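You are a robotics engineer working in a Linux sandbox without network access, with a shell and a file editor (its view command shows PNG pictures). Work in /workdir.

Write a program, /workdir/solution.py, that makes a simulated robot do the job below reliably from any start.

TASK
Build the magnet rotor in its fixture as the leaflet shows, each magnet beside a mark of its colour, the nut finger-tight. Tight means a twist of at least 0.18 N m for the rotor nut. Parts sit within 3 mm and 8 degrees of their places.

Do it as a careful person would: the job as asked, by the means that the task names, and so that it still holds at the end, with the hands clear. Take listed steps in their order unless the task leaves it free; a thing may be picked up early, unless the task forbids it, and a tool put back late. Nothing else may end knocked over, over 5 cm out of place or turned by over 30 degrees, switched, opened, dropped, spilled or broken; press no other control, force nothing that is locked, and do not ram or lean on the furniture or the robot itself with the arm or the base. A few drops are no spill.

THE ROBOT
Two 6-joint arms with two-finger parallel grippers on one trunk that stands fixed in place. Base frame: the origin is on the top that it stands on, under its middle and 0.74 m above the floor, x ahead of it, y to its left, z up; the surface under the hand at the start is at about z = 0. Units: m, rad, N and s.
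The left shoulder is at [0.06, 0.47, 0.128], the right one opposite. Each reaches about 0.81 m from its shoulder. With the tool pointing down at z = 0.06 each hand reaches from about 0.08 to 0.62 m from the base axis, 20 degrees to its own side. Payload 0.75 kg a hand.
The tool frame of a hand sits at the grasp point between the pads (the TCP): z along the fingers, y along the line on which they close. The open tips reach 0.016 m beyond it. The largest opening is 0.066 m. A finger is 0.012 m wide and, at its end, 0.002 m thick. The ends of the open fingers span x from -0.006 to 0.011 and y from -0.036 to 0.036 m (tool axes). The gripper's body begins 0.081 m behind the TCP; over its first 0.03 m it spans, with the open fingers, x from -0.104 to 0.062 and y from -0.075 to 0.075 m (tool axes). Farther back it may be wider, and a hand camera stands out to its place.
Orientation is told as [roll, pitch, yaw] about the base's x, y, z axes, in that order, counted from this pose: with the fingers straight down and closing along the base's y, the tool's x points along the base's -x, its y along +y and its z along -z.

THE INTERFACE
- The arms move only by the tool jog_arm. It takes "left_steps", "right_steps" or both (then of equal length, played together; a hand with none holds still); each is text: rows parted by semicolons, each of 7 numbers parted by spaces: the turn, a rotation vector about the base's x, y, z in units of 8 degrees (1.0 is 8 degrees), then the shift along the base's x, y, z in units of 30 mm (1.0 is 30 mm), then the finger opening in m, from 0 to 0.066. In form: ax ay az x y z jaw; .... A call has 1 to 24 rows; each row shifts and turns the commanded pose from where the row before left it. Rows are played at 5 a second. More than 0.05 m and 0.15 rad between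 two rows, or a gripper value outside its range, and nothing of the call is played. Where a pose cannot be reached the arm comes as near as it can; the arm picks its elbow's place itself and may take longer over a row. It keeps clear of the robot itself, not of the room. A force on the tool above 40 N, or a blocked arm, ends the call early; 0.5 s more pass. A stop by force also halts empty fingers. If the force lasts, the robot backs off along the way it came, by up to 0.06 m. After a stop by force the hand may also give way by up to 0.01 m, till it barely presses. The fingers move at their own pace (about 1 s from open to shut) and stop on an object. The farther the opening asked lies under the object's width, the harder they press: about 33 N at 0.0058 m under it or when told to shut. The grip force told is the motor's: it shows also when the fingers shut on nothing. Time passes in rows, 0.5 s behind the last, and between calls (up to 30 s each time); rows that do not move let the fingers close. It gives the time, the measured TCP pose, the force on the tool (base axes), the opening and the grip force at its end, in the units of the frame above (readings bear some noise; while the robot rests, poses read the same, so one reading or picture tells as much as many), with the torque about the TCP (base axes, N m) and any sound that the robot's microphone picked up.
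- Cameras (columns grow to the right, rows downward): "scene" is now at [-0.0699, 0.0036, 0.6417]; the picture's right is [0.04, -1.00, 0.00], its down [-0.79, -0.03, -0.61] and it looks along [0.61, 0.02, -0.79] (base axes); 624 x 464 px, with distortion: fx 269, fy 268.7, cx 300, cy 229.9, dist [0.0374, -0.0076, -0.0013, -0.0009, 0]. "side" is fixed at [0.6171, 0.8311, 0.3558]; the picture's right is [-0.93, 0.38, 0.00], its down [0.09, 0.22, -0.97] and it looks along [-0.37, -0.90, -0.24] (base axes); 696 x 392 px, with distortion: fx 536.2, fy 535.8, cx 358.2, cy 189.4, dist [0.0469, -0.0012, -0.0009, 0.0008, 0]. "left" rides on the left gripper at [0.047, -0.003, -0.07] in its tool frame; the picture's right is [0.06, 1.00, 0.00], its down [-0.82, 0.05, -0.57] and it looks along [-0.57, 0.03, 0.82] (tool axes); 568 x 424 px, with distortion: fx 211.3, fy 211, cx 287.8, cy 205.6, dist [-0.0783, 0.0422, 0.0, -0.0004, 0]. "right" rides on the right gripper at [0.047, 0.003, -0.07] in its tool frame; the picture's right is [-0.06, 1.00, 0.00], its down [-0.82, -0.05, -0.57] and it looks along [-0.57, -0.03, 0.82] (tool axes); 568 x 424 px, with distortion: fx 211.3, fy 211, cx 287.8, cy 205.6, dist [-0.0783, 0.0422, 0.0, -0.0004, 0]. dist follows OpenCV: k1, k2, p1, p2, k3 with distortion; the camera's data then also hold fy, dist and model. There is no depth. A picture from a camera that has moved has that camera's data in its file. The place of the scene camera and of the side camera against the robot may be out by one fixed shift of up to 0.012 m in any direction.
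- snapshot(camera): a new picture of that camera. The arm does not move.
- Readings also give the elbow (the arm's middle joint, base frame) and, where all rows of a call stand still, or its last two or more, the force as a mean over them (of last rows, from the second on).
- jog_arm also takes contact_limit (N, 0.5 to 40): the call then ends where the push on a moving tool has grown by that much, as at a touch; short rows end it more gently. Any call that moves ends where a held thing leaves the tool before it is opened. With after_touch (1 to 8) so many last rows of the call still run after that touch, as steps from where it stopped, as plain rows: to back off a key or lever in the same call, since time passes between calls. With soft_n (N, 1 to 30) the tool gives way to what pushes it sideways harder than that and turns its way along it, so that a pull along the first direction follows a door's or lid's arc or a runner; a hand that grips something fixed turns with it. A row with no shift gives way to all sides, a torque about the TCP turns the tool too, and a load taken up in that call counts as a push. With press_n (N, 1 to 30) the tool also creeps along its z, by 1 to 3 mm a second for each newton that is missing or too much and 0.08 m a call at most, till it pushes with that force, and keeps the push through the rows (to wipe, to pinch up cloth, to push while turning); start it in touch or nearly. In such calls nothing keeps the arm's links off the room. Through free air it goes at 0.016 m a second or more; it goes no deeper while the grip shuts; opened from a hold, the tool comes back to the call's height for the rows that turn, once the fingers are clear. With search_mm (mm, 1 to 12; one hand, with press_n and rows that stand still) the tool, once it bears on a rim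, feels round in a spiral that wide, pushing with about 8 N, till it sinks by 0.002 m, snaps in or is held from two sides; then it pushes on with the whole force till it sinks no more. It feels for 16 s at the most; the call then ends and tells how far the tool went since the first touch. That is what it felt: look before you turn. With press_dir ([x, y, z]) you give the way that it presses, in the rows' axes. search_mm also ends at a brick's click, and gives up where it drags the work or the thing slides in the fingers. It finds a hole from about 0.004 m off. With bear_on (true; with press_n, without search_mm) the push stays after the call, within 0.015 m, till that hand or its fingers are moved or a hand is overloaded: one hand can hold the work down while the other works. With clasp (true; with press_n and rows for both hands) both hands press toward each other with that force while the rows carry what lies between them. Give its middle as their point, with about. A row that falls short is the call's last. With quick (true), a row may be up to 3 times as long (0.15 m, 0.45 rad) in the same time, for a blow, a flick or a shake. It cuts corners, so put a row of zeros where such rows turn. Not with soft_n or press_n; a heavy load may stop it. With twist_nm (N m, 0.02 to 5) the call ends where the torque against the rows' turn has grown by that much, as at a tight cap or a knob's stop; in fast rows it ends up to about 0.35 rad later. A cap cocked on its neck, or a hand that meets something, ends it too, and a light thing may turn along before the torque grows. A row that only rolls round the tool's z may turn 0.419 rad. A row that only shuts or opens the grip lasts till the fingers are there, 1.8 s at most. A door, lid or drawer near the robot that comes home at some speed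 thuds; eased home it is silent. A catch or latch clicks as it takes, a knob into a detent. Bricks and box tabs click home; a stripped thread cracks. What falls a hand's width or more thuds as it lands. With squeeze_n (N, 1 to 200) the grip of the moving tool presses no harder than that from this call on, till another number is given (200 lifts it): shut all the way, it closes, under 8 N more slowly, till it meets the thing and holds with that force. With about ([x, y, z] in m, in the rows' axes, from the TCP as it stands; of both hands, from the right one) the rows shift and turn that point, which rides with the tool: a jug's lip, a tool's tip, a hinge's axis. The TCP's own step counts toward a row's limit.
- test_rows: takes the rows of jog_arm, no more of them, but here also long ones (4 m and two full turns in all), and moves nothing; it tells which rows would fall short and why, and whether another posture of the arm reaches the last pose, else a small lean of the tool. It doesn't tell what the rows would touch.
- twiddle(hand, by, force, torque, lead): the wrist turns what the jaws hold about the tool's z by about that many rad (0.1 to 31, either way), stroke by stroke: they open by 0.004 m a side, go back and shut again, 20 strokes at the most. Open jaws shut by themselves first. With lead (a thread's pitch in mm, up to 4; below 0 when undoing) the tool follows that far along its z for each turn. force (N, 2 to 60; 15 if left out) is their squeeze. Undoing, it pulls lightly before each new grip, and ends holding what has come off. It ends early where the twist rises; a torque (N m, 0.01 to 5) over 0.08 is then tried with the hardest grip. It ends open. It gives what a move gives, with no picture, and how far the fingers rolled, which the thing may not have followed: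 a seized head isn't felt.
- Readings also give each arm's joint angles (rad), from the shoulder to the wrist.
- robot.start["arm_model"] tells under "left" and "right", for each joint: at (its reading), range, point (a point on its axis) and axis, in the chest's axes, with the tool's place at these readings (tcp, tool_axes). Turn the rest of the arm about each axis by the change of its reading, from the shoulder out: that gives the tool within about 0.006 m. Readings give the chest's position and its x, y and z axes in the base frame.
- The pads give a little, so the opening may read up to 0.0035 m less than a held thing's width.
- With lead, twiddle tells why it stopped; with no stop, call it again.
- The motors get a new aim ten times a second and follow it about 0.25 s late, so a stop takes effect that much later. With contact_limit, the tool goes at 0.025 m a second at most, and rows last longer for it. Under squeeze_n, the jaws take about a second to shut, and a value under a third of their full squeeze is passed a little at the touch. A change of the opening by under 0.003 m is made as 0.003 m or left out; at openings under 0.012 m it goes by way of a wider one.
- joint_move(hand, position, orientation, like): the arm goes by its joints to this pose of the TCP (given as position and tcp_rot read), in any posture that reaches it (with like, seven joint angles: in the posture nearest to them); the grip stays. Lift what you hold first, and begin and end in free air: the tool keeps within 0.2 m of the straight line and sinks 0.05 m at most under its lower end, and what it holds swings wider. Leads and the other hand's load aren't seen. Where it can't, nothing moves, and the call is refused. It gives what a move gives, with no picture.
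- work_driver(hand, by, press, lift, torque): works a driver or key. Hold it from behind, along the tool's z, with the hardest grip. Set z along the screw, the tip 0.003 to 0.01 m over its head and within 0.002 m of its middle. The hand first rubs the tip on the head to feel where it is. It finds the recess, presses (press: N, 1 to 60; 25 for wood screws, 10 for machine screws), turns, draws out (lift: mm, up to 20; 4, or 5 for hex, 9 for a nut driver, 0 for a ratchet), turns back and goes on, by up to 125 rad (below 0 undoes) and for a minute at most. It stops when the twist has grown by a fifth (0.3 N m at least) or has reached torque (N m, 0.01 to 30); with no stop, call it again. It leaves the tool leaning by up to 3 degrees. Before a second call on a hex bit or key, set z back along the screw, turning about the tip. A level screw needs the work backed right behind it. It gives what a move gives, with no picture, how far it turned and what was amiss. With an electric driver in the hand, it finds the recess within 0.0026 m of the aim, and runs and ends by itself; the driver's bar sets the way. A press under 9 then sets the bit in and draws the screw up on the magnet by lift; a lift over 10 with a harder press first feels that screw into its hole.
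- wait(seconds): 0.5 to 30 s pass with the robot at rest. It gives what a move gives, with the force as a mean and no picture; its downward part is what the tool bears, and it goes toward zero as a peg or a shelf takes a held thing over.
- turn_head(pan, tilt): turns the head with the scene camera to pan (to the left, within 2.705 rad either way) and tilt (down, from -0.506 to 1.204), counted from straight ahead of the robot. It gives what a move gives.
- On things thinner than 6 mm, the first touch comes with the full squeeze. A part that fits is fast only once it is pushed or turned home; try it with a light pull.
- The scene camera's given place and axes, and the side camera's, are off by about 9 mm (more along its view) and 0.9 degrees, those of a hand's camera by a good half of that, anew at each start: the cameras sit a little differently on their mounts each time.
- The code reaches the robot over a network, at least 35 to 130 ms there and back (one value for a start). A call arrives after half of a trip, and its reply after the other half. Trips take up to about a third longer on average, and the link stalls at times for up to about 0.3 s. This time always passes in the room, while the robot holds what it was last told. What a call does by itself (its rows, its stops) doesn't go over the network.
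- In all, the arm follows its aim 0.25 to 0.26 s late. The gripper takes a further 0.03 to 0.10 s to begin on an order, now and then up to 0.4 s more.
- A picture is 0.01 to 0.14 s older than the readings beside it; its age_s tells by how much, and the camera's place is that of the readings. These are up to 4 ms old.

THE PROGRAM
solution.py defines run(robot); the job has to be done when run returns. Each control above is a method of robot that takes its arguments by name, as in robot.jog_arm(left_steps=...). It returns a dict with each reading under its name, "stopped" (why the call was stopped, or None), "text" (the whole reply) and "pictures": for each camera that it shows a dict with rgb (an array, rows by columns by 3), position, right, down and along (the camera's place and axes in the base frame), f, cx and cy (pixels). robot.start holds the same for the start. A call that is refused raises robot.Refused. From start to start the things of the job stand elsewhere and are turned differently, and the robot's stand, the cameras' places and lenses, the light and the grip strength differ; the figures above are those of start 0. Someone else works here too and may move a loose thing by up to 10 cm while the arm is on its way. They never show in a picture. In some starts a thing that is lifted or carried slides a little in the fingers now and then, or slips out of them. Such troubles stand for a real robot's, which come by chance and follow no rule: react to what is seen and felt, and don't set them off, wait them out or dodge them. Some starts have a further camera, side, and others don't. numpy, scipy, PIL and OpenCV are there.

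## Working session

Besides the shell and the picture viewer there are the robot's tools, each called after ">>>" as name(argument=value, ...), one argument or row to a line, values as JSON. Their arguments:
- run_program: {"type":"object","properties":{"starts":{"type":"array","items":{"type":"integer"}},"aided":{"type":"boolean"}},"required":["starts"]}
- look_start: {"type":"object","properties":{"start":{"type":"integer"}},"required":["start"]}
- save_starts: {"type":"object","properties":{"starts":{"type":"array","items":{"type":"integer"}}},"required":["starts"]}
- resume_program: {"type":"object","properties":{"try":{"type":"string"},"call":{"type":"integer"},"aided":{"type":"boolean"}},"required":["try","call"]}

Start 0 reads:
time_s: 0.0
left_position: [0.3968, 0.471, 0.2959]
left_tcp_rot: [0.0, 0.016, -0.002]
left_wrist_force: [-0.8, 0.6, -0.8]
left_moment: [-0.03, 0.01, -0.01]
left_width: 0.0659
left_finger_force: 0.0
left_joint angles: [-0.003, -0.042, 0.0, 1.393, 0.0, 1.806, -0.005]
left_elbow: [0.1068, 0.47, 0.4301]
right_position: [0.3418, -0.4103, 0.3028]
right_tcp_rot: [-0.005, 0.01, -0.002]
right_wrist_force: [-0.1, 0.2, 0.5]
right_moment: [0.03, 0.06, 0.03]
right_width: 0.0659
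right_finger_force: 0.0
right_joint angles: [0.211, -0.201, 0.0, 1.541, -0.002, 1.813, 0.211]
right_elbow: [0.058, -0.4701, 0.4339]
chest position: [-0.0001, -0.0, 0.1281]
chest axes: [[1.0, -0.0004, 0.0], [0.0004, 1.0, 0.0], [0.0, 0.0, 1.0]]
head pan, tilt: [0.04, 0.909]
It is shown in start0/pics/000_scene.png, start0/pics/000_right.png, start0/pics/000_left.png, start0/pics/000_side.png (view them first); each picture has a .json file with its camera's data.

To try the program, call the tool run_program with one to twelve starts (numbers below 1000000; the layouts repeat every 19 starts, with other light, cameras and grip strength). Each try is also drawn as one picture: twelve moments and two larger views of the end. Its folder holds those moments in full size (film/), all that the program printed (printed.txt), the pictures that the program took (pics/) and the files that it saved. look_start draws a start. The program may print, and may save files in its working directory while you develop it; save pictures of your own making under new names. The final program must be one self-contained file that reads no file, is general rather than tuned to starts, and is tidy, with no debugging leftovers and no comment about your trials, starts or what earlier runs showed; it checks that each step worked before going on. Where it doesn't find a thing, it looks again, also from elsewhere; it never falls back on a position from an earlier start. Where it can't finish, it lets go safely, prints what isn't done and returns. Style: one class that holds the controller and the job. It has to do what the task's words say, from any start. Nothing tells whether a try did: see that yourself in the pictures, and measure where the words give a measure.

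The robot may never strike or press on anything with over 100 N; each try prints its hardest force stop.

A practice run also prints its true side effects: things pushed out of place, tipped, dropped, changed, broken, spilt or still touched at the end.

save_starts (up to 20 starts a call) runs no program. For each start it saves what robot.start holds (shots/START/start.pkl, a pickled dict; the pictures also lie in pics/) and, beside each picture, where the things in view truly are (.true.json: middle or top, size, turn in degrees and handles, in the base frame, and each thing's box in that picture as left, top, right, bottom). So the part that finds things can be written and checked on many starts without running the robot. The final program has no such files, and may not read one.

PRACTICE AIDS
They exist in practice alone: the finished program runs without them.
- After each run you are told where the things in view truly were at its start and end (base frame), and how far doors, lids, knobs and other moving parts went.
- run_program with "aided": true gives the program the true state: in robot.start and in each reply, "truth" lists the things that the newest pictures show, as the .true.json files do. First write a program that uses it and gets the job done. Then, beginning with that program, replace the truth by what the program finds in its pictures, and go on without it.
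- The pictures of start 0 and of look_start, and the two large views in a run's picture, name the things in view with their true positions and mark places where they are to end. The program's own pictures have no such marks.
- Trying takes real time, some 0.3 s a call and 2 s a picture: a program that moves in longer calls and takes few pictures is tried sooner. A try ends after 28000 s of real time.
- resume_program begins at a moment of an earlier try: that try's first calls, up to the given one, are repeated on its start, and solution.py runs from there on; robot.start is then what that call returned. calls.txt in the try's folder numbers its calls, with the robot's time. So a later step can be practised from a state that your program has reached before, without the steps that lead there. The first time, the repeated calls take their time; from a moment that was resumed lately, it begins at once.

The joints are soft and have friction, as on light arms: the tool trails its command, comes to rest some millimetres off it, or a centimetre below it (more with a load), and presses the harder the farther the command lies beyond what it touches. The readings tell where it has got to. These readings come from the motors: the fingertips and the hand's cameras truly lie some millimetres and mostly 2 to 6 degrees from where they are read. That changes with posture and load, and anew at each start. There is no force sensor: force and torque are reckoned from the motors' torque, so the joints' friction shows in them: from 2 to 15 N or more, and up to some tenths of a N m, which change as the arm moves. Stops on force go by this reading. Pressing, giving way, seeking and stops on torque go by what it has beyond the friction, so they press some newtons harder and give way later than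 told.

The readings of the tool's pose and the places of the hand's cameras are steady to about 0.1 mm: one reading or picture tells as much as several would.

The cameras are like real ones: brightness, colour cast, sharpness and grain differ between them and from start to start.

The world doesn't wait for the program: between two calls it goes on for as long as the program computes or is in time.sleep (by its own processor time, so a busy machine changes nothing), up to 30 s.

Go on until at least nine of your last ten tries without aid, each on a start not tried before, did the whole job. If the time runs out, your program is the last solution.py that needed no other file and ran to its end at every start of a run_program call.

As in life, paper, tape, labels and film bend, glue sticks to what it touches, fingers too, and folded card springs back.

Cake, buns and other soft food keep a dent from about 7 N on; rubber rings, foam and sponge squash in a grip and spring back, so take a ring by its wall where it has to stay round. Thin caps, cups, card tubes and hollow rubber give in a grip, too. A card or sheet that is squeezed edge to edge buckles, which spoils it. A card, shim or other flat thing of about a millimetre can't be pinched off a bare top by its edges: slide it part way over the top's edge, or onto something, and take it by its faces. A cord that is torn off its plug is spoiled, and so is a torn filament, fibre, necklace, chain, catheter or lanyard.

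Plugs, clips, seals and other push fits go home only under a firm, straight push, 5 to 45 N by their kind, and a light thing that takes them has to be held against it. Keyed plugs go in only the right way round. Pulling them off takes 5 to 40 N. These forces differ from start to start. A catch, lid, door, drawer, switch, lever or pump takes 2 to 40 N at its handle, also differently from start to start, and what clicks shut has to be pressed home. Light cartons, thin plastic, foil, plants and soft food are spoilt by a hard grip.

```bash
cd /workdir; ls -laR . | head -100; nproc; free -g; python3 -c "import cv2, numpy, scipy; print(cv2.__version__, numpy.__version__, scipy.__version__)"
```

```text
.:
total 16
drwxr-xr-x  4 agent agent 4096 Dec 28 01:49 .
drwxr-xr-x 22 root  root  4096 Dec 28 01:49 ..
drwxr-xr-x  2 agent agent 4096 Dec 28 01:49 pics
drwxr-xr-x  3 agent agent 4096 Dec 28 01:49 start0

./pics:
total 8
drwxr-xr-x 2 agent agent 4096 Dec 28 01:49 .
drwxr-xr-x 4 agent agent 4096 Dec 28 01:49 ..

./start0:
total 12
drwxr-xr-x 3 agent agent 4096 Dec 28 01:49 .
drwxr-xr-x 4 agent agent 4096 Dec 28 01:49 ..
drwxr-xr-x 2 agent agent 4096 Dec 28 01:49 pics

./start0/pics:
total 1584
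drwxr-xr-x 2 agent agent   4096 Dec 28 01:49 .
drwxr-xr-x 3 agent agent   4096 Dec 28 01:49 ..
-rw-r--r-- 1 agent agent    273 Jan  1  1970 000_left.json
-rw-r--r-- 1 agent agent 333773 Jan  1  1970 000_left.png
-rw-r--r-- 1 agent agent    275 Jan  1  1970 000_right.json
-rw-r--r-- 1 agent agent 349033 Jan  1  1970 000_right.png
-rw-r--r-- 1 agent agent    279 Jan  1  1970 000_scene.json
-rw-r--r-- 1 agent agent 478046 Jan  1  1970 000_scene.png
-rw-r--r-- 1 agent agent    277 Jan  1  1970 000_side.json
-rw-r--r-- 1 agent agent 427852 Jan  1  1970 000_side.png
2
               total        used        free      shared  buff/cache   available
Mem:               3           0           3           0           0           3
Swap:              0           0           0
4.12.0 2.3.5 1.16.1
```

View /workdir/start0/pics/000_scene.png

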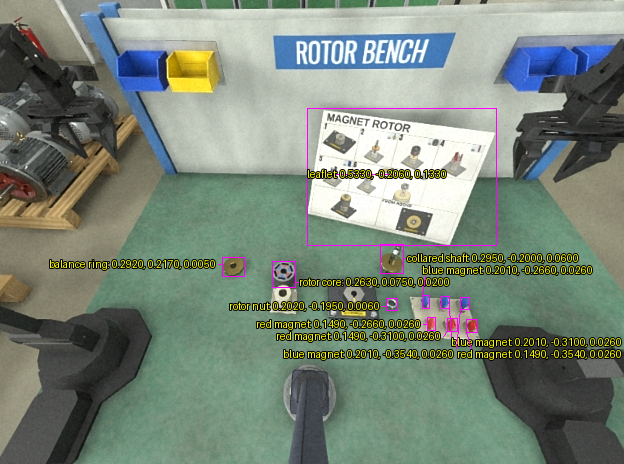

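View /workdir/start0/pics/000_right.png

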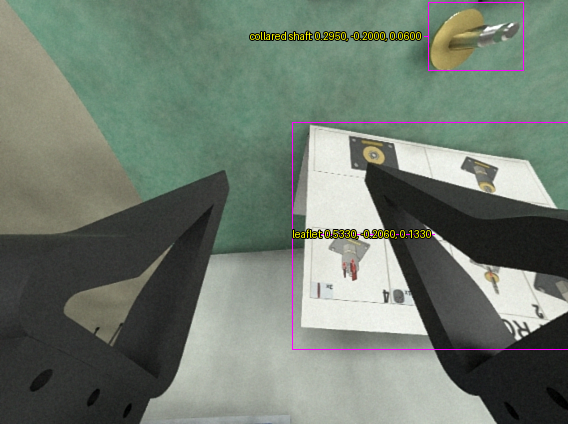

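View /workdir/start0/pics/000_left.png

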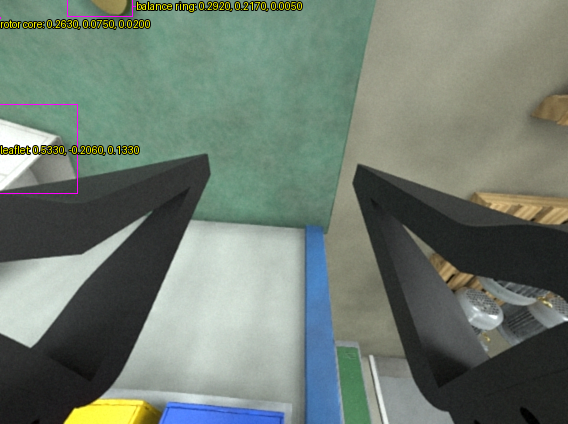

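View /workdir/start0/pics/000_side.png

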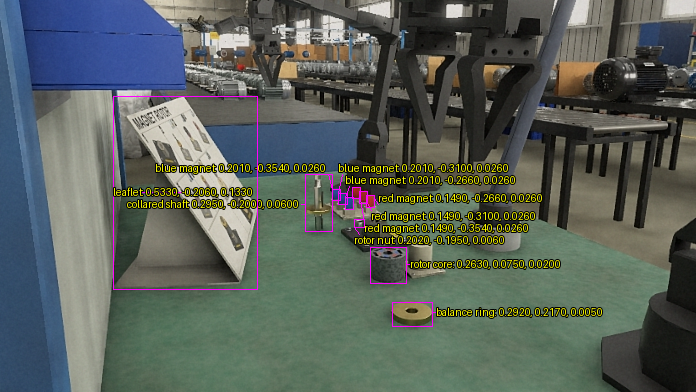

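>>> save_starts(
  starts=[0,1,2,3,4,5,6,7,8,9,10,11,12,13,14,15,16,17,18],
)

```text
shots/0: start.pkl, pics/000_scene.true.json, pics/000_right.true.json, pics/000_left.true.json, pics/000_side.true.json
shots/1: start.pkl, pics/000_scene.true.json, pics/000_right.true.json, pics/000_left.true.json, pics/000_side.true.json
shots/2: start.pkl, pics/000_scene.true.json, pics/000_right.true.json, pics/000_left.true.json, pics/000_side.true.json
shots/3: start.pkl, pics/000_scene.true.json, pics/000_right.true.json, pics/000_left.true.json, pics/000_side.true.json
shots/4: start.pkl, pics/000_scene.true.json, pics/000_right.true.json, pics/000_left.true.json, pics/000_side.true.json
shots/5: start.pkl, pics/000_scene.true.json, pics/000_right.true.json, pics/000_left.true.json, pics/000_side.true.json
shots/6: start.pkl, pics/000_scene.true.json, pics/000_right.true.json, pics/000_left.true.json, pics/000_side.true.json
shots/7: start.pkl, pics/000_scene.true.json, pics/000_right.true.json, pics/000_left.true.json, pics/000_side.true.json
shots/8: start.pkl, pics/000_scene.true.json, pics/000_right.true.json, pics/000_left.true.json, pics/000_side.true.json
shots/9: start.pkl, pics/000_scene.true.json, pics/000_right.true.json, pics/000_left.true.json, pics/000_side.true.json
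shots/10: start.pkl, pics/000_scene.true.json, pics/000_right.true.json, pics/000_left.true.json, pics/000_side.true.json
shots/11: start.pkl, pics/000_scene.true.json, pics/000_right.true.json, pics/000_left.true.json, pics/000_side.true.json
shots/12: start.pkl, pics/000_scene.true.json, pics/000_right.true.json, pics/000_left.true.json, pics/000_side.true.json
shots/13: start.pkl, pics/000_scene.true.json, pics/000_right.true.json, pics/000_left.true.json, pics/000_side.true.json
shots/14: start.pkl, pics/000_scene.true.json, pics/000_right.true.json, pics/000_left.true.json, pics/000_side.true.json
shots/15: start.pkl, pics/000_scene.true.json, pics/000_right.true.json, pics/000_left.true.json, pics/000_side.true.json
shots/16: start.pkl, pics/000_scene.true.json, pics/000_right.true.json, pics/000_left.true.json, pics/000_side.true.json
shots/17: start.pkl, pics/000_scene.true.json, pics/000_right.true.json, pics/000_left.true.json, pics/000_side.true.json
shots/18: start.pkl, pics/000_scene.true.json, pics/000_right.true.json, pics/000_left.true.json, pics/000_side.true.json
```

```bash
cd /workdir; cat start0/pics/*.json; ls -R shots | head -40
```

```text
{"position": [0.3513, 0.4683, 0.3667], "right": [-0.0589, 0.9983, 0.0012], "down": [0.8262, 0.048, 0.5614], "along": [0.5604, 0.0341, -0.8275], "f": 211.3, "cx": 287.8, "cy": 205.6, "fy": 211.0, "dist": [-0.0783, 0.0422, 0.0, -0.0004, 0], "model": "radial", "age_s": 0.024}{"position": [0.2953, -0.407, 0.3741], "right": [0.0607, 0.9981, -0.0054], "down": [0.8231, -0.047, 0.5659], "along": [0.5646, -0.0388, -0.8245], "f": 211.3, "cx": 287.8, "cy": 205.6, "fy": 211.0, "dist": [-0.0783, 0.0422, 0.0, -0.0004, 0], "model": "radial", "age_s": 0.025}{"position": [-0.0699, 0.0036, 0.6417], "right": [0.0399, -0.9992, 0.0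], "down": [-0.7889, -0.0315, -0.6137], "along": [0.6132, 0.0245, -0.7896], "f": 269.0, "cx": 300.0, "cy": 229.9, "fy": 268.7, "dist": [0.0374, -0.0076, -0.0013, -0.0009, 0], "model": "radial", "age_s": 0.019}{"position": [0.6171, 0.8311, 0.3558], "right": [-0.9267, 0.3758, 0.0], "down": [0.0891, 0.2197, -0.9715], "along": [-0.3651, -0.9003, -0.2371], "f": 536.2, "cx": 358.2, "cy": 189.4, "fy": 535.8, "dist": [0.0469, -0.0012, -0.0009, 0.0008, 0], "model": "radial", "age_s": 0.051}shots:
0
1
10
11
12
13
14
15
16
17
18
2
3
4
5
6
7
8
9

shots/0:
pics
start.pkl

shots/0/pics:
000_left.json
000_left.png
000_left.true.json
000_right.json
000_right.png
000_right.true.json
000_scene.json
000_scene.png
000_scene.true.json
000_side.json
000_side.png
000_side.true.json

shots/1:
```

```bash
cd /workdir; cat shots/0/pics/000_scene.true.json; echo; python3 -c "
import pickle
d=pickle.load(open('shots/0/start.pkl','rb'))
for k,v in d.items():
    if k=='pictures':
        for c,p in v.items(): print(c,{a:(b if a!='rgb' else b.shape) for a,b in p.items()})
    else: print(k,repr(v))
"
```

```text
{"time_s": 0.0, "things": [{"name": "collared shaft", "centre": [0.295, -0.2, 0.06], "size": [0.056, 0.056, 0.12], "yaw": -121.0, "tilt": 0, "foot_top_z": [0.0, 0.12], "box": [380, 244, 403, 273]}, {"name": "rotor core", "centre": [0.263, 0.075, 0.02], "size": [0.058, 0.058, 0.04], "yaw": -37.0, "tilt": 0, "foot_top_z": [0.0, 0.04], "box": [272, 261, 295, 287]}, {"name": "red magnet", "centre": [0.149, -0.266, 0.026], "size": [0.005, 0.018, 0.04], "yaw": -90.0, "tilt": 0, "foot_top_z": [0.006, 0.046], "box": [427, 317, 435, 330]}, {"name": "blue magnet", "centre": [0.201, -0.266, 0.026], "size": [0.005, 0.018, 0.04], "yaw": -90.0, "tilt": 0, "foot_top_z": [0.006, 0.046], "box": [422, 295, 429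, 308]}, {"name": "red magnet", "centre": [0.149, -0.31, 0.026], "size": [0.005, 0.018, 0.04], "yaw": -90.0, "tilt": 0, "foot_top_z": [0.006, 0.046], "box": [447, 318, 457, 331]}, {"name": "blue magnet", "centre": [0.201, -0.31, 0.026], "size": [0.005, 0.018, 0.04], "yaw": -90.0, "tilt": 0, "foot_top_z": [0.006, 0.046], "box": [441, 296, 449, 308]}, {"name": "red magnet", "centre": [0.149, -0.354, 0.026], "size": [0.005, 0.018, 0.04], "yaw": -90.0, "tilt": 0, "foot_top_z": [0.006, 0.046], "box": [466, 319, 477, 332]}, {"name": "blue magnet", "centre": [0.201, -0.354, 0.026], "size": [0.005, 0.018, 0.04], "yaw": -90.0, "tilt": 0, "foot_top_z": [0.006, 0.046], "box": [460, 297, 469, 309]}, {"name": "balance ring", "centre": [0.292, 0.217, 0.005], "size": [0.056, 0.056, 0.009], "yaw": 112.0, "tilt": 0, "foot_top_z": [0.0, 0.009], "box": [222, 257, 244, 276]}, {"name": "rotor nut", "centre": [0.202, -0.195, 0.006], "size": [0.028, 0.024, 0.011], "yaw": -6.0, "tilt": 0, "foot_top_z": [0.0, 0.011], "box": [386, 298, 397, 310]}, {"name": "leaflet", "centre": [0.533, -0.206, 0.133], "size": [0.42, 0.193, 0.265], "yaw": -105.0, "tilt": 0, "foot_top_z": [0.0, 0.265], "box": [307, 108, 496, 245]}]}
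stopped None
text 'time_s: 0.0\nleft_position: [0.3968, 0.471, 0.2959]\nleft_tcp_rot: [0.0, 0.016, -0.002]\nleft_wrist_force: [-0.8, 0.6, -0.8]\nleft_moment: [-0.03, 0.01, -0.01]\nleft_width: 0.0659\nleft_finger_force: 0.0\nleft_joint angles: [-0.003, -0.042, 0.0, 1.393, 0.0, 1.806, -0.005]\nleft_elbow: [0.1068, 0.47, 0.4301]\nright_position: [0.3418, -0.4103, 0.3028]\nright_tcp_rot: [-0.005, 0.01, -0.002]\nright_wrist_force: [-0.1, 0.2, 0.5]\nright_moment: [0.03, 0.06, 0.03]\nright_width: 0.0659\nright_finger_force: 0.0\nright_joint angles: [0.211, -0.201, 0.0, 1.541, -0.002, 1.813, 0.211]\nright_elbow: [0.058, -0.4701, 0.4339]\nchest position: [-0.0001, -0.0, 0.1281]\nchest axes: [[1.0, -0.0004, 0.0], [0.0004, 1.0, 0.0], [0.0, 0.0, 1.0]]\nhead pan, tilt: [0.04, 0.909]'
time_s 0.0
left_position [0.3968, 0.471, 0.2959]
left_tcp_rot [0.0, 0.016, -0.002]
left_wrist_force [-0.8, 0.6, -0.8]
left_moment [-0.03, 0.01, -0.01]
left_width 0.0659
left_finger_force 0.0
left_joint angles [-0.003, -0.042, 0.0, 1.393, 0.0, 1.806, -0.005]
left_elbow [0.1068, 0.47, 0.4301]
right_position [0.3418, -0.4103, 0.3028]
right_tcp_rot [-0.005, 0.01, -0.002]
right_wrist_force [-0.1, 0.2, 0.5]
right_moment [0.03, 0.06, 0.03]
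right_width 0.0659
right_finger_force 0.0
right_joint angles [0.211, -0.201, 0.0, 1.541, -0.002, 1.813, 0.211]
right_elbow [0.058, -0.4701, 0.4339]
chest position [-0.0001, -0.0, 0.1281]
chest axes [[1.0, -0.0004, 0.0], [0.0004, 1.0, 0.0], [0.0, 0.0, 1.0]]
head pan, tilt [0.04, 0.909]
scene {'position': array([-0.0699,  0.0036,  0.6417]), 'right': array([ 0.0399, -0.9992,  0.    ]), 'down': array([-0.7889, -0.0315, -0.6137]), 'along': array([ 0.6132,  0.0245, -0.7896]), 'f': 269.0, 'cx': 300.0, 'cy': 229.9, 'fy': 268.7, 'dist': array([ 0.0374, -0.0076, -0.0013, -0.0009,  0.    ]), 'model': 'radial', 'age_s': 0.019, 'rgb': (464, 624, 3)}
right {'position': array([ 0.2953, -0.407 ,  0.3741]), 'right': array([ 0.0607,  0.9981, -0.0054]), 'down': array([ 0.8231, -0.047 ,  0.5659]), 'along': array([ 0.5646, -0.0388, -0.8245]), 'f': 211.3, 'cx': 287.8, 'cy': 205.6, 'fy': 211.0, 'dist': array([-0.0783,  0.0422,  0.    , -0.0004,  0.    ]), 'model': 'radial', 'age_s': 0.025, 'rgb': (424, 568, 3)}
left {'position': array([0.3513, 0.4683, 0.3667]), 'right': array([-0.0589,  0.9983,  0.0012]), 'down': array([0.8262, 0.048 , 0.5614]), 'along': array([ 0.5604,  0.0341, -0.8275]), 'f': 211.3, 'cx': 287.8, 'cy': 205.6, 'fy': 211.0, 'dist': array([-0.0783,  0.0422,  0.    , -0.0004,  0.    ]), 'model': 'radial', 'age_s': 0.024, 'rgb': (424, 568, 3)}
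side {'position': array([0.6171, 0.8311, 0.3558]), 'right': array([-0.9267,  0.3758,  0.    ]), 'down': array([ 0.0891,  0.2197, -0.9715]), 'along': array([-0.3651, -0.9003, -0.2371]), 'f': 536.2, 'cx': 358.2, 'cy': 189.4, 'fy': 535.8, 'dist': array([ 0.0469, -0.0012, -0.0009,  0.0008,  0.    ]), 'model': 'radial', 'age_s': 0.051, 'rgb': (392, 696, 3)}
arm_model {'left': {'at': [-0.00279, -0.04136, 0.0, 1.39242, -0.00052, 1.80711, -0.00471], 'range': [[-3.05433, 3.05433], [-1.81514, 1.22173], [0.0, 0.0], [0.03491, 3.10669], [-3.05433, 3.05433], [-1.8326, 2.19911], [-3.05433, 3.05433]], 'point': [[0.06, 0.47, -0.048], [0.06, 0.47, 0.0], [0.06, 0.47, 0.0], [0.1071, 0.4701, 0.3022], [0.3023, 0.4707, 0.3458], [0.3999, 0.471, 0.3676], [0.3981, 0.471, 0.2629]], 'axis': [[0.0, 0.0, -1.0], [-0.0028, 1.0, 0.0], [0.0, 0.0, 0.0], [-0.0028, 1.0, 0.0], [-0.976, -0.0027, -0.2179], [-0.0029, 1.0, 0.0006], [0.0167, -0.0005, 0.9999]], 'slides': [False, False, False, False, False, False, False], 'tcp': [0.3966, 0.4711, 0.1679], 'tool_axes': [[-0.9999, 0.001, 0.0159], [0.001, 1.0, 0.0005], [-0.0159, 0.0005, -0.9999]]}, 'right': {'at': [0.21084, -0.20124, 0.0, 1.54165, -0.00209, 1.81322, 0.21066], 'range': [[-3.05433, 3.05433], [-1.81514, 1.22173], [0.0, 0.0], [0.03491, 3.10669], [-3.05433, 3.05433], [-1.8326, 2.19911], [-3.05433, 3.05433]], 'point': [[0.06, -0.47, -0.048], [0.06, -0.47, 0.0], [0.06, -0.47, 0.0], [0.0584, -0.4703, 0.3059], [0.2488, -0.4296, 0.3516], [0.344, -0.4092, 0.3744], [0.3428, -0.4097, 0.2697]], 'axis': [[0.0, 0.0, 1.0], [-0.2093, 0.9778, 0.0], [0.0, 0.0, 0.0], [-0.2093, 0.9778, 0.0], [0.952, 0.2038, 0.2284], [-0.2089, 0.9779, -0.0021], [-0.0113, -0.0045, -0.9999]], 'slides': [False, False, False, False, False, False, False], 'tcp': [0.3418, -0.4101, 0.1747], 'tool_axes':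 [[-0.9999, 0.001, 0.0105], [0.001, 1.0, -0.0045], [-0.0105, -0.0045, -0.9999]]}}
```

View /workdir/shots/0/pics/000_scene.png

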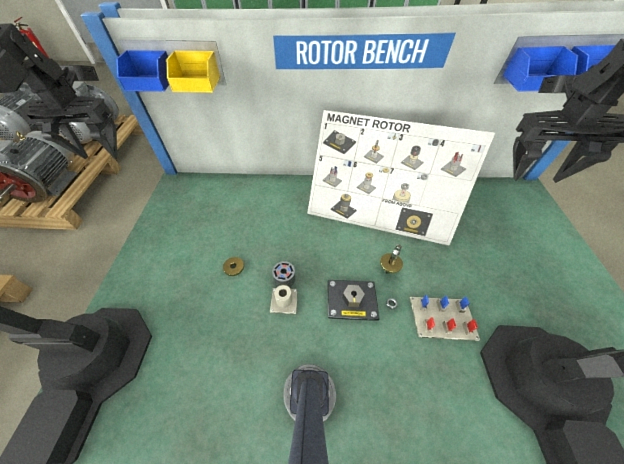

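```bash
cd /workdir; mkdir -p v; cat > crop.py <<'E'
import sys,cv2
f,x0,y0,x1,y1,s,o=sys.argv[1],*map(int,sys.argv[2:7]),sys.argv[7]
im=cv2.imread(f)[y0:y1,x0:x1]
cv2.imwrite(o,cv2.resize(im,None,fx=s,fy=s,interpolation=cv2.INTER_CUBIC))
E
python3 crop.py shots/0/pics/000_scene.png 200 230 500 350 5 v/a.png
python3 crop.py shots/0/pics/000_scene.png 295 100 505 250 6 v/b.png
python3 - <<'E'
import cv2,numpy as np,json,pickle
ims=[]
for s in range(19):
    im=cv2.imread(f'shots/{s}/pics/000_scene.png')
    d=pickle.load(open(f'shots/{s}/start.pkl','rb'))
    print(s,im.shape,list(d['pictures']),d['left_position'],d['right_position'],d['head pan, tilt'],d['pictures']['scene']['position'],d['pictures']['scene']['f'],d['chest position'])
    im=cv2.resize(im,(624,464))[90:400,90:540]
    cv2.putText(im,str(s),(5,25),0,1,(0,0,255),2)
    ims.append(im)
ims.append(ims[0]*0)
cv2.imwrite('v/all.png',np.vstack([np.hstack(ims[i*4:i*4+4]) for i in range(5)]))
E
```

```text
0 (464, 624, 3) ['scene', 'right', 'left', 'side'] [0.3968, 0.471, 0.2959] [0.3418, -0.4103, 0.3028] [0.04, 0.909] [-0.0699  0.0036  0.6417] 269.0 [-0.0001, -0.0, 0.1281]
1 (464, 624, 3) ['scene', 'right', 'left', 'side'] [0.3346, 0.111, 0.2224] [0.3063, -0.1761, 0.2824] [0.466, 1.201] [-0.1021  0.0293  0.619 ] 313.2 [0.0001, -0.0001, 0.1281]
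2 (464, 624, 3) ['scene', 'right', 'left', 'side'] [0.3002, 0.4707, 0.3169] [0.2809, -0.3106, 0.321] [0.222, 1.201] [-0.0967  0.0144  0.6191] 286.9 [0.0001, -0.0, 0.1281]
3 (464, 624, 3) ['scene', 'right', 'left', 'side'] [0.3047, 0.1786, 0.2619] [0.3354, -0.11, 0.2446] [0.347, 1.061] [-0.0868  0.0266  0.629 ] 328.0 [-0.0001, -0.0001, 0.128]
4 (464, 624, 3) ['scene', 'right', 'left', 'side'] [0.3491, 0.051, 0.2215] [0.3993, -0.345, 0.2658] [-0.147, 1.044] [-0.0815 -0.0116  0.6304] 240.5 [-0.0001, 0.0, 0.1279]
5 (464, 624, 3) ['scene', 'right', 'left', 'side'] [0.3963, 0.4696, 0.2483] [0.3089, -0.3502, 0.2539] [-0.059, 1.201] [-0.0952 -0.0039  0.6191] 269.9 [0.0, 0.0001, 0.1282]
6 (464, 624, 3) ['scene', 'right', 'left', 'side'] [0.332, 0.1196, 0.2691] [0.3221, -0.1422, 0.2228] [0.192, 0.817] [-0.065   0.0184  0.6504] 284.1 [-0.0001, 0.0001, 0.128]
7 (464, 624, 3) ['scene', 'right', 'left', 'side'] [0.3351, 0.1095, 0.2223] [0.3059, -0.1771, 0.2923] [0.236, 1.096] [-0.0874  0.0175  0.6263] 324.0 [-0.0001, -0.0001, 0.1279]
8 (464, 624, 3) ['scene', 'right', 'left', 'side'] [0.3282, 0.1281, 0.223] [0.3267, -0.1332, 0.2223] [0.26, 0.963] [-0.0769  0.022   0.637 ] 293.9 [0.0002, -0.0001, 0.1279]
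9 (464, 624, 3) ['scene', 'right', 'left', 'side'] [0.2878, 0.015, 0.2217] [0.2966, -0.1922, 0.2815] [-0.028, 1.094] [-0.0852 -0.002   0.6264] 290.2 [0.0001, 0.0002, 0.1281]
10 (464, 624, 3) ['scene', 'right', 'left', 'side'] [0.3959, 0.4693, 0.2445] [0.3402, -0.4485, 0.2506] [-0.079, 1.117] [-0.0874 -0.0057  0.6248] 244.2 [0.0, 0.0, 0.1281]
11 (464, 624, 3) ['scene', 'right', 'left', 'side'] [0.3972, 0.4693, 0.2978] [0.3021, -0.2896, 0.303] [-0.012, 1.018] [-0.0785 -0.001   0.6325] 325.7 [0.0001, 0.0, 0.1281]
12 (464, 624, 3) ['scene', 'right', 'left', 'side'] [0.3338, 0.1122, 0.2226] [0.3165, -0.1556, 0.2227] [0.131, 1.033] [-0.0805  0.0105  0.6312] 278.4 [-0.0002, -0.0, 0.128]
13 (464, 624, 3) ['scene', 'right', 'left', 'side'] [0.3958, 0.4695, 0.2453] [0.3519, -0.4256, 0.2508] [-0.208, 1.201] [-0.0965 -0.0134  0.6191] 268.2 [0.0001, 0.0, 0.128]
14 (464, 624, 3) ['scene', 'right', 'left', 'side'] [0.3557, 0.2174, 0.2232] [0.3378, -0.1011, 0.2559] [0.026, 0.867] [-0.0667  0.0025  0.6456] 273.2 [-0.0001, -0.0001, 0.1279]
15 (464, 624, 3) ['scene', 'right', 'left', 'side'] [0.3864, 0.3566, 0.2621] [0.2887, -0.0015, 0.2215] [0.091, 1.201] [-0.0953  0.0059  0.6191] 301.0 [-0.0, -0.0002, 0.128]
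16 (464, 624, 3) ['scene', 'right', 'left', 'side'] [0.396, 0.4697, 0.2508] [0.3791, -0.4197, 0.2572] [-0.096, 0.955] [-0.0737 -0.0083  0.6378] 250.4 [0.0001, 0.0, 0.128]
17 (464, 624, 3) ['scene', 'right', 'left', 'side'] [0.3968, 0.4693, 0.2821] [0.3664, -0.3881, 0.2876] [-0.007, 1.201] [-9.510e-02 -4.000e-04  6.191e-01] 283.8 [0.0002, -0.0, 0.128]
18 (464, 624, 3) ['scene', 'right', 'left', 'side'] [0.3522, 0.0307, 0.2099] [0.3258, -0.3807, 0.2623] [-0.253, 1.042] [-0.083  -0.0199  0.6305] 301.0 [0.0001, -0.0, 0.128]
```

View /workdir/v/a.png

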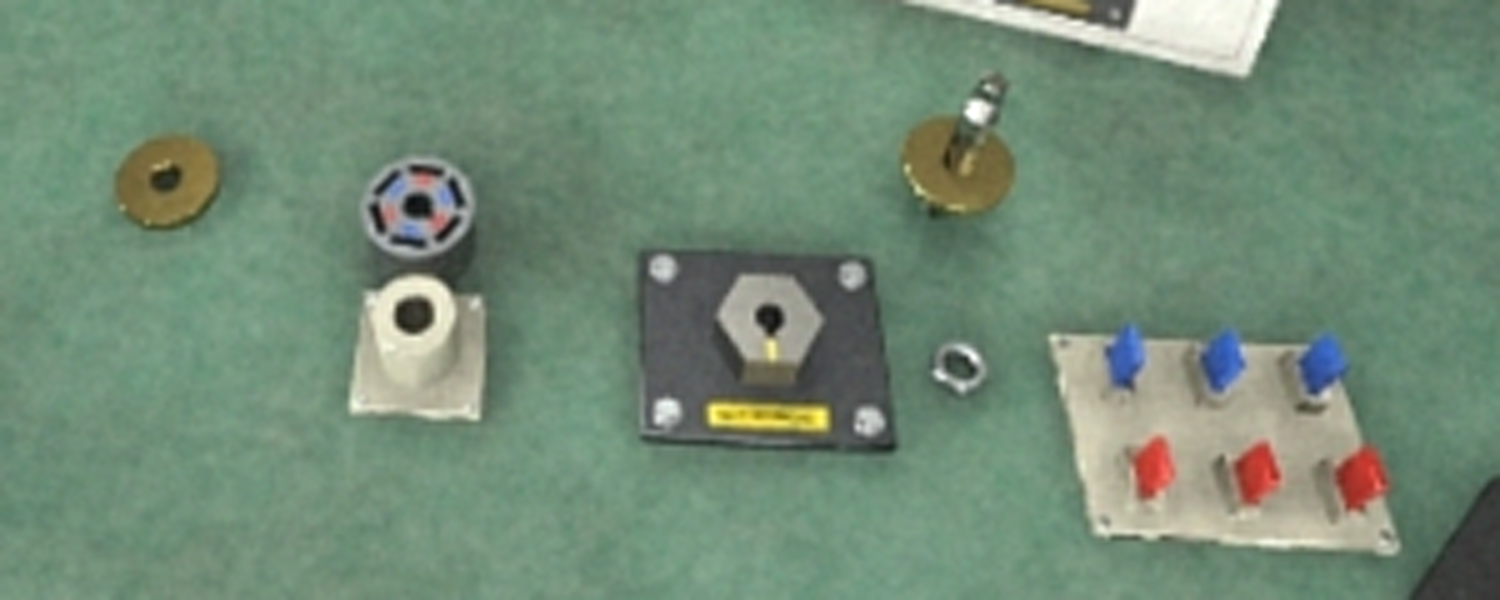

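View /workdir/v/b.png

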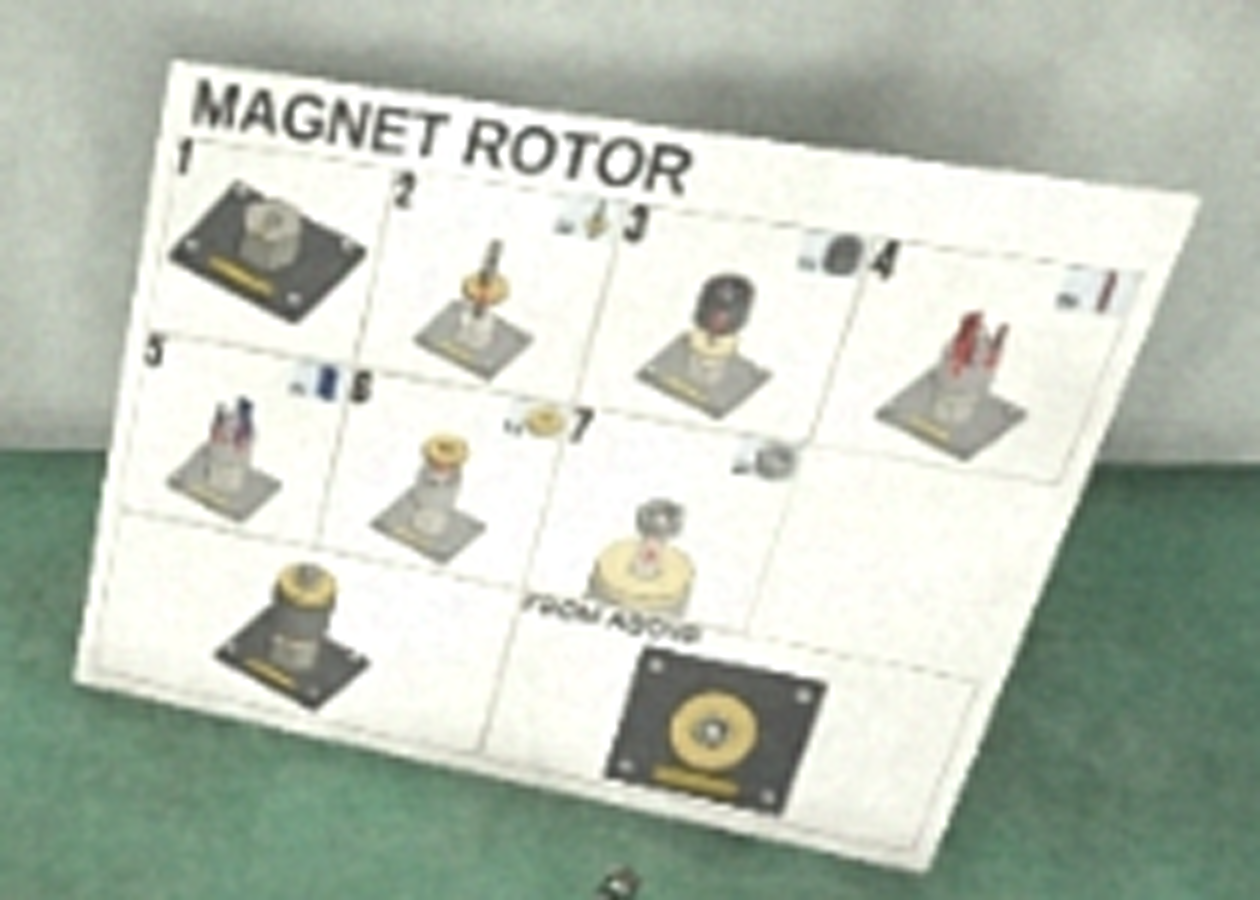

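View /workdir/v/all.png

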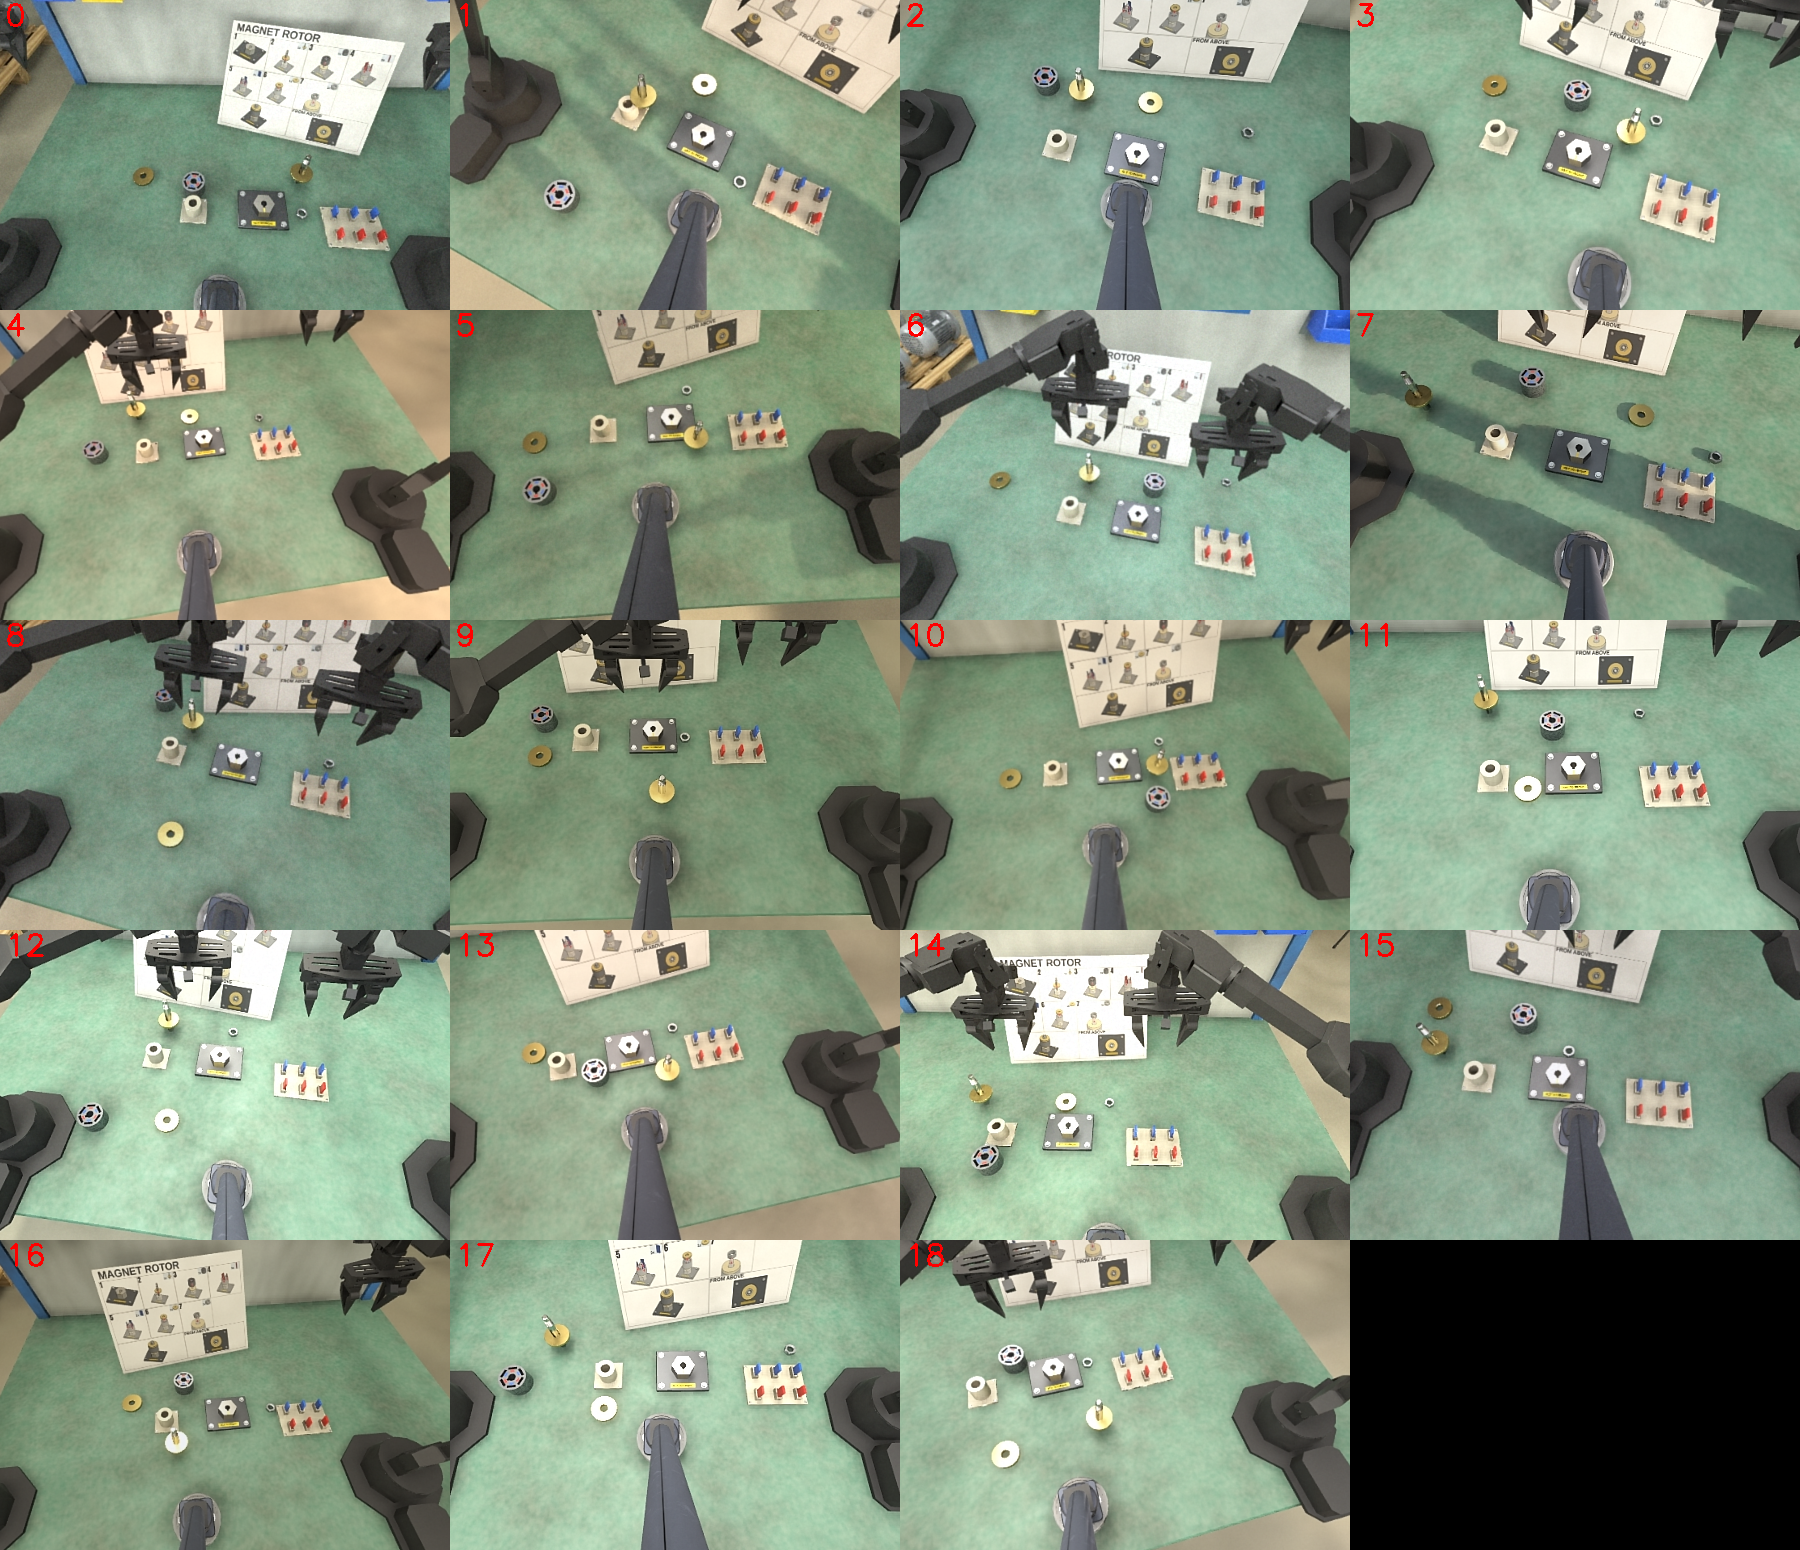

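```bash
cd /workdir; python3 - <<'E'
import json,glob
for s in range(19):
    th={}
    for f in glob.glob(f'shots/{s}/pics/*.true.json'):
        for t in json.load(open(f))['things']:
            th[(t['name'],tuple(t['centre']))]=t
    print(s,end=' ')
    seen=set()
    for k in sorted(th):
        t=th[k]
        if t['name'] in seen and 'magnet' in t['name']: continue
        seen.add(t['name'])
        print(t['name'].split()[-1] if 'magnet' not in t['name'] else t['name'][:3],t['centre'][:2],t['yaw'],end=' | ')
    print()
    if s<19: print('   ',sorted(set((t['name'],tuple(t['size']),tuple(t['foot_top_z'])) for t in th.values() if t['name']!='leaflet'))) if s in(0,1,2,3) else None
E
```

```text
0 ring [0.292, 0.217] 112.0 | blu [0.201, -0.354] -90.0 | shaft [0.295, -0.2] -121.0 | leaflet [0.533, -0.206] -105.0 | red [0.149, -0.354] -90.0 | core [0.263, 0.075] -37.0 | nut [0.202, -0.195] -6.0 | 
    [('balance ring', (0.056, 0.056, 0.009), (0.0, 0.009)), ('blue magnet', (0.005, 0.018, 0.04), (0.006, 0.046)), ('collared shaft', (0.056, 0.056, 0.12), (0.0, 0.12)), ('red magnet', (0.005, 0.018, 0.04), (0.006, 0.046)), ('rotor core', (0.058, 0.058, 0.04), (0.0, 0.04)), ('rotor nut', (0.028, 0.024, 0.011), (0.0, 0.011))]
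1 ring [0.29, 0.099] -122.0 | blu [0.151, -0.204] -90.0 | shaft [0.179, 0.198] -153.0 | leaflet [0.501, -0.052] -99.0 | red [0.099, -0.204] -90.0 | core [-0.075, 0.245] 172.0 | nut [0.109, -0.056] -108.0 | 
    [('balance ring', (0.056, 0.056, 0.009), (0.0, 0.009)), ('blue magnet', (0.005, 0.018, 0.04), (0.006, 0.046)), ('collared shaft', (0.056, 0.056, 0.12), (0.006, 0.126)), ('red magnet', (0.005, 0.018, 0.04), (0.006, 0.046)), ('rotor core', (0.058, 0.058, 0.04), (0.0, 0.04)), ('rotor nut', (0.028, 0.024, 0.011), (0.0, 0.011))]
2 ring [0.252, -0.007] -12.0 | blu [0.101, -0.254] -90.0 | shaft [0.227, 0.152] 60.0 | leaflet [0.44, -0.059] -82.0 | red [0.049, -0.254] -90.0 | core [0.243, 0.244] -19.0 | nut [0.227, -0.234] -161.0 | 
    [('balance ring', (0.056, 0.056, 0.009), (0.0, 0.009)), ('blue magnet', (0.005, 0.018, 0.04), (0.006, 0.046)), ('collared shaft', (0.056, 0.056, 0.12), (0.0, 0.12)), ('red magnet', (0.005, 0.018, 0.04), (0.006, 0.046)), ('rotor core', (0.058, 0.058, 0.04), (0.0, 0.04)), ('rotor nut', (0.028, 0.024, 0.011), (0.0, 0.011))]
3 ring [0.324, 0.336] 130.0 | blu [0.201, -0.154] -90.0 | shaft [0.278, 0.014] -176.0 | leaflet [0.535, 0.112] -95.0 | red [0.149, -0.154] -90.0 | core [0.345, 0.145] -2.0 | nut [0.345, -0.031] -144.0 | 
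    [('balance ring', (0.056, 0.056, 0.009), (0.0, 0.009)), ('blue magnet', (0.005, 0.018, 0.04), (0.006, 0.046)), ('collared shaft', (0.056, 0.056, 0.12), (0.0, 0.12)), ('red magnet', (0.005, 0.018, 0.04), (0.006, 0.046)), ('rotor core', (0.058, 0.058, 0.04), (0.0, 0.04)), ('rotor nut', (0.028, 0.024, 0.011), (0.0, 0.011))]
4 ring [0.414, -0.017] 2.0 | blu [0.301, -0.304] -90.0 | shaft [0.433, 0.143] -127.0 | leaflet [0.608, 0.059] -89.0 | red [0.249, -0.304] -90.0 | core [0.31, 0.261] 79.0 | nut [0.378, -0.237] -126.0 | 
5 ring [0.178, 0.284] 105.0 | blu [0.201, -0.304] -90.0 | shaft [0.149, -0.102] -114.0 | leaflet [0.482, -0.087] -74.0 | red [0.149, -0.304] -90.0 | core [0.052, 0.253] -87.0 | nut [0.3, -0.098] 67.0 | 
6 ring [0.359, 0.395] 118.0 | blu [0.301, -0.254] -90.0 | shaft [0.404, 0.146] 32.0 | leaflet [0.621, 0.08] -92.0 | red [0.249, -0.254] -90.0 | core [0.417, -0.032] -18.0 | nut [0.48, -0.234] -174.0 | 
7 ring [0.336, -0.066] 119.0 | blu [0.201, -0.204] -90.0 | shaft [0.25, 0.407] 19.0 | leaflet [0.565, 0.099] -93.0 | red [0.149, -0.204] -90.0 | core [0.36, 0.188] -138.0 | nut [0.266, -0.226] 118.0 | 
8 ring [0.141, 0.152] 32.0 | blu [0.351, -0.204] -90.0 | shaft [0.439, 0.186] 159.0 | leaflet [0.657, -0.004] -76.0 | red [0.299, -0.204] -90.0 | core [0.516, 0.294] -58.0 | nut [0.416, -0.176] -136.0 | 
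9 ring [0.255, 0.277] -28.0 | blu [0.301, -0.254] -90.0 | shaft [0.143, -0.018] 71.0 | leaflet [0.565, 0.035] -85.0 | red [0.249, -0.254] -90.0 | core [0.353, 0.277] 13.0 | nut [0.302, -0.081] -151.0 | 
10 ring [0.197, 0.239] 26.0 | blu [0.201, -0.304] -90.0 | shaft [0.186, -0.147] 101.0 | leaflet [0.47, -0.141] -81.0 | red [0.149, -0.304] -90.0 | core [0.102, -0.136] -180.0 | nut [0.275, -0.173] 105.0 | 
11 ring [0.222, 0.046] 9.0 | blu [0.251, -0.304] -90.0 | shaft [0.436, 0.146] -105.0 | leaflet [0.598, -0.065] -91.0 | red [0.199, -0.304] -90.0 | core [0.376, -0.007] 120.0 | nut [0.418, -0.216] 137.0 | 
12 ring [0.13, 0.154] 129.0 | blu [0.301, -0.204] -90.0 | shaft [0.401, 0.202] 57.0 | leaflet [0.587, 0.118] -97.0 | red [0.249, -0.204] -90.0 | core [0.111, 0.323] -139.0 | nut [0.409, 0.023] -75.0 | 
13 ring [0.251, 0.236] -158.0 | blu [0.201, -0.254] -90.0 | shaft [0.124, -0.077] 140.0 | leaflet [0.5, -0.051] -83.0 | red [0.149, -0.254] -90.0 | core [0.16, 0.09] 34.0 | nut [0.25, -0.12] 9.0 | 
14 ring [0.348, 0.12] -126.0 | blu [0.251, -0.154] -90.0 | shaft [0.344, 0.337] 136.0 | leaflet [0.6, 0.104] -85.0 | red [0.199, -0.154] -90.0 | core [0.177, 0.276] 164.0 | nut [0.348, 0.0] 177.0 | 
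15 ring [0.263, 0.343] -169.0 | blu [0.101, -0.204] -90.0 | shaft [0.155, 0.312] -47.0 | leaflet [0.439, 0.072] -99.0 | red [0.049, -0.204] -90.0 | core [0.241, 0.138] -38.0 | nut [0.175, 0.032] -121.0 | 
16 ring [0.318, 0.17] -35.0 | blu [0.251, -0.354] -90.0 | shaft [0.17, 0.04] 102.0 | red [0.199, -0.354] -90.0 | core [0.364, 0.017] -31.0 | nut [0.265, -0.227] -27.0 | 
17 ring [0.071, 0.125] 120.0 | blu [0.151, -0.304] -90.0 | shaft [0.232, 0.233] 118.0 | leaflet [0.403, -0.105] -79.0 | red [0.099, -0.304] -90.0 | core [0.134, 0.32] -144.0 | nut [0.211, -0.309] 39.0 | 
18 ring [0.142, 0.13] -5.0 | blu [0.301, -0.254] -90.0 | shaft [0.157, -0.073] -120.0 | leaflet [0.651, -0.119] -91.0 | red [0.249, -0.254] -90.0 | core [0.366, 0.09] -171.0 | nut [0.323, -0.083] -165.0 | 
```

>>> look_start(
  start=3,
)

```text
time_s: 0.0
left_position: [0.3047, 0.1786, 0.2619]
left_tcp_rot: [0.012, 0.011, -0.005]
left_wrist_force: [0.2, 0.3, 0.3]
left_moment: [0.01, -0.01, 0.0]
left_width: 0.066
left_finger_force: 0.3
left_joint angles: [0.873, 0.091, 0.0, 1.346, 0.0, 1.721, 0.866]
left_elbow: [0.116, 0.404, 0.4211]
right_position: [0.3354, -0.11, 0.2446]
right_tcp_rot: [-0.012, 0.011, 0.003]
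right_wrist_force: [-0.3, -0.1, -0.1]
right_moment: [-0.01, 0.0, 0.04]
right_width: 0.066
right_finger_force: 0.0
right_joint angles: [0.918, 0.363, 0.0, 1.016, 0.002, 1.778, 0.913]
right_elbow: [0.1588, -0.341, 0.387]
chest position: [-0.0001, -0.0001, 0.128]
chest axes: [[1.0, -0.0004, 0.0], [0.0004, 1.0, 0.0], [0.0, 0.0, 1.0]]
head pan, tilt: [0.347, 1.061]
pictures: runs/002_start3/pics/000_scene.png, runs/002_start3/pics/000_right.png, runs/002_start3/pics/000_left.png, runs/002_start3/pics/000_side.png
```

```bash
cd /workdir; python3 - <<'E'
import cv2,numpy as np
ims=[cv2.imread(f'shots/{s}/pics/000_{c}.png') for s,c in [(3,'left'),(3,'right'),(9,'left'),(8,'left'),(12,'left'),(14,'right')]]
cv2.imwrite('v/a.png',np.vstack([np.hstack(ims[i*3:i*3+3]) for i in range(2)]))
ims=[cv2.imread(f'shots/{s}/pics/000_side.png') for s in [1,3,9,13]]
cv2.imwrite('v/b.png',np.vstack([np.hstack(ims[i*2:i*2+2]) for i in range(2)]))
E
```

```text
(no output)
```

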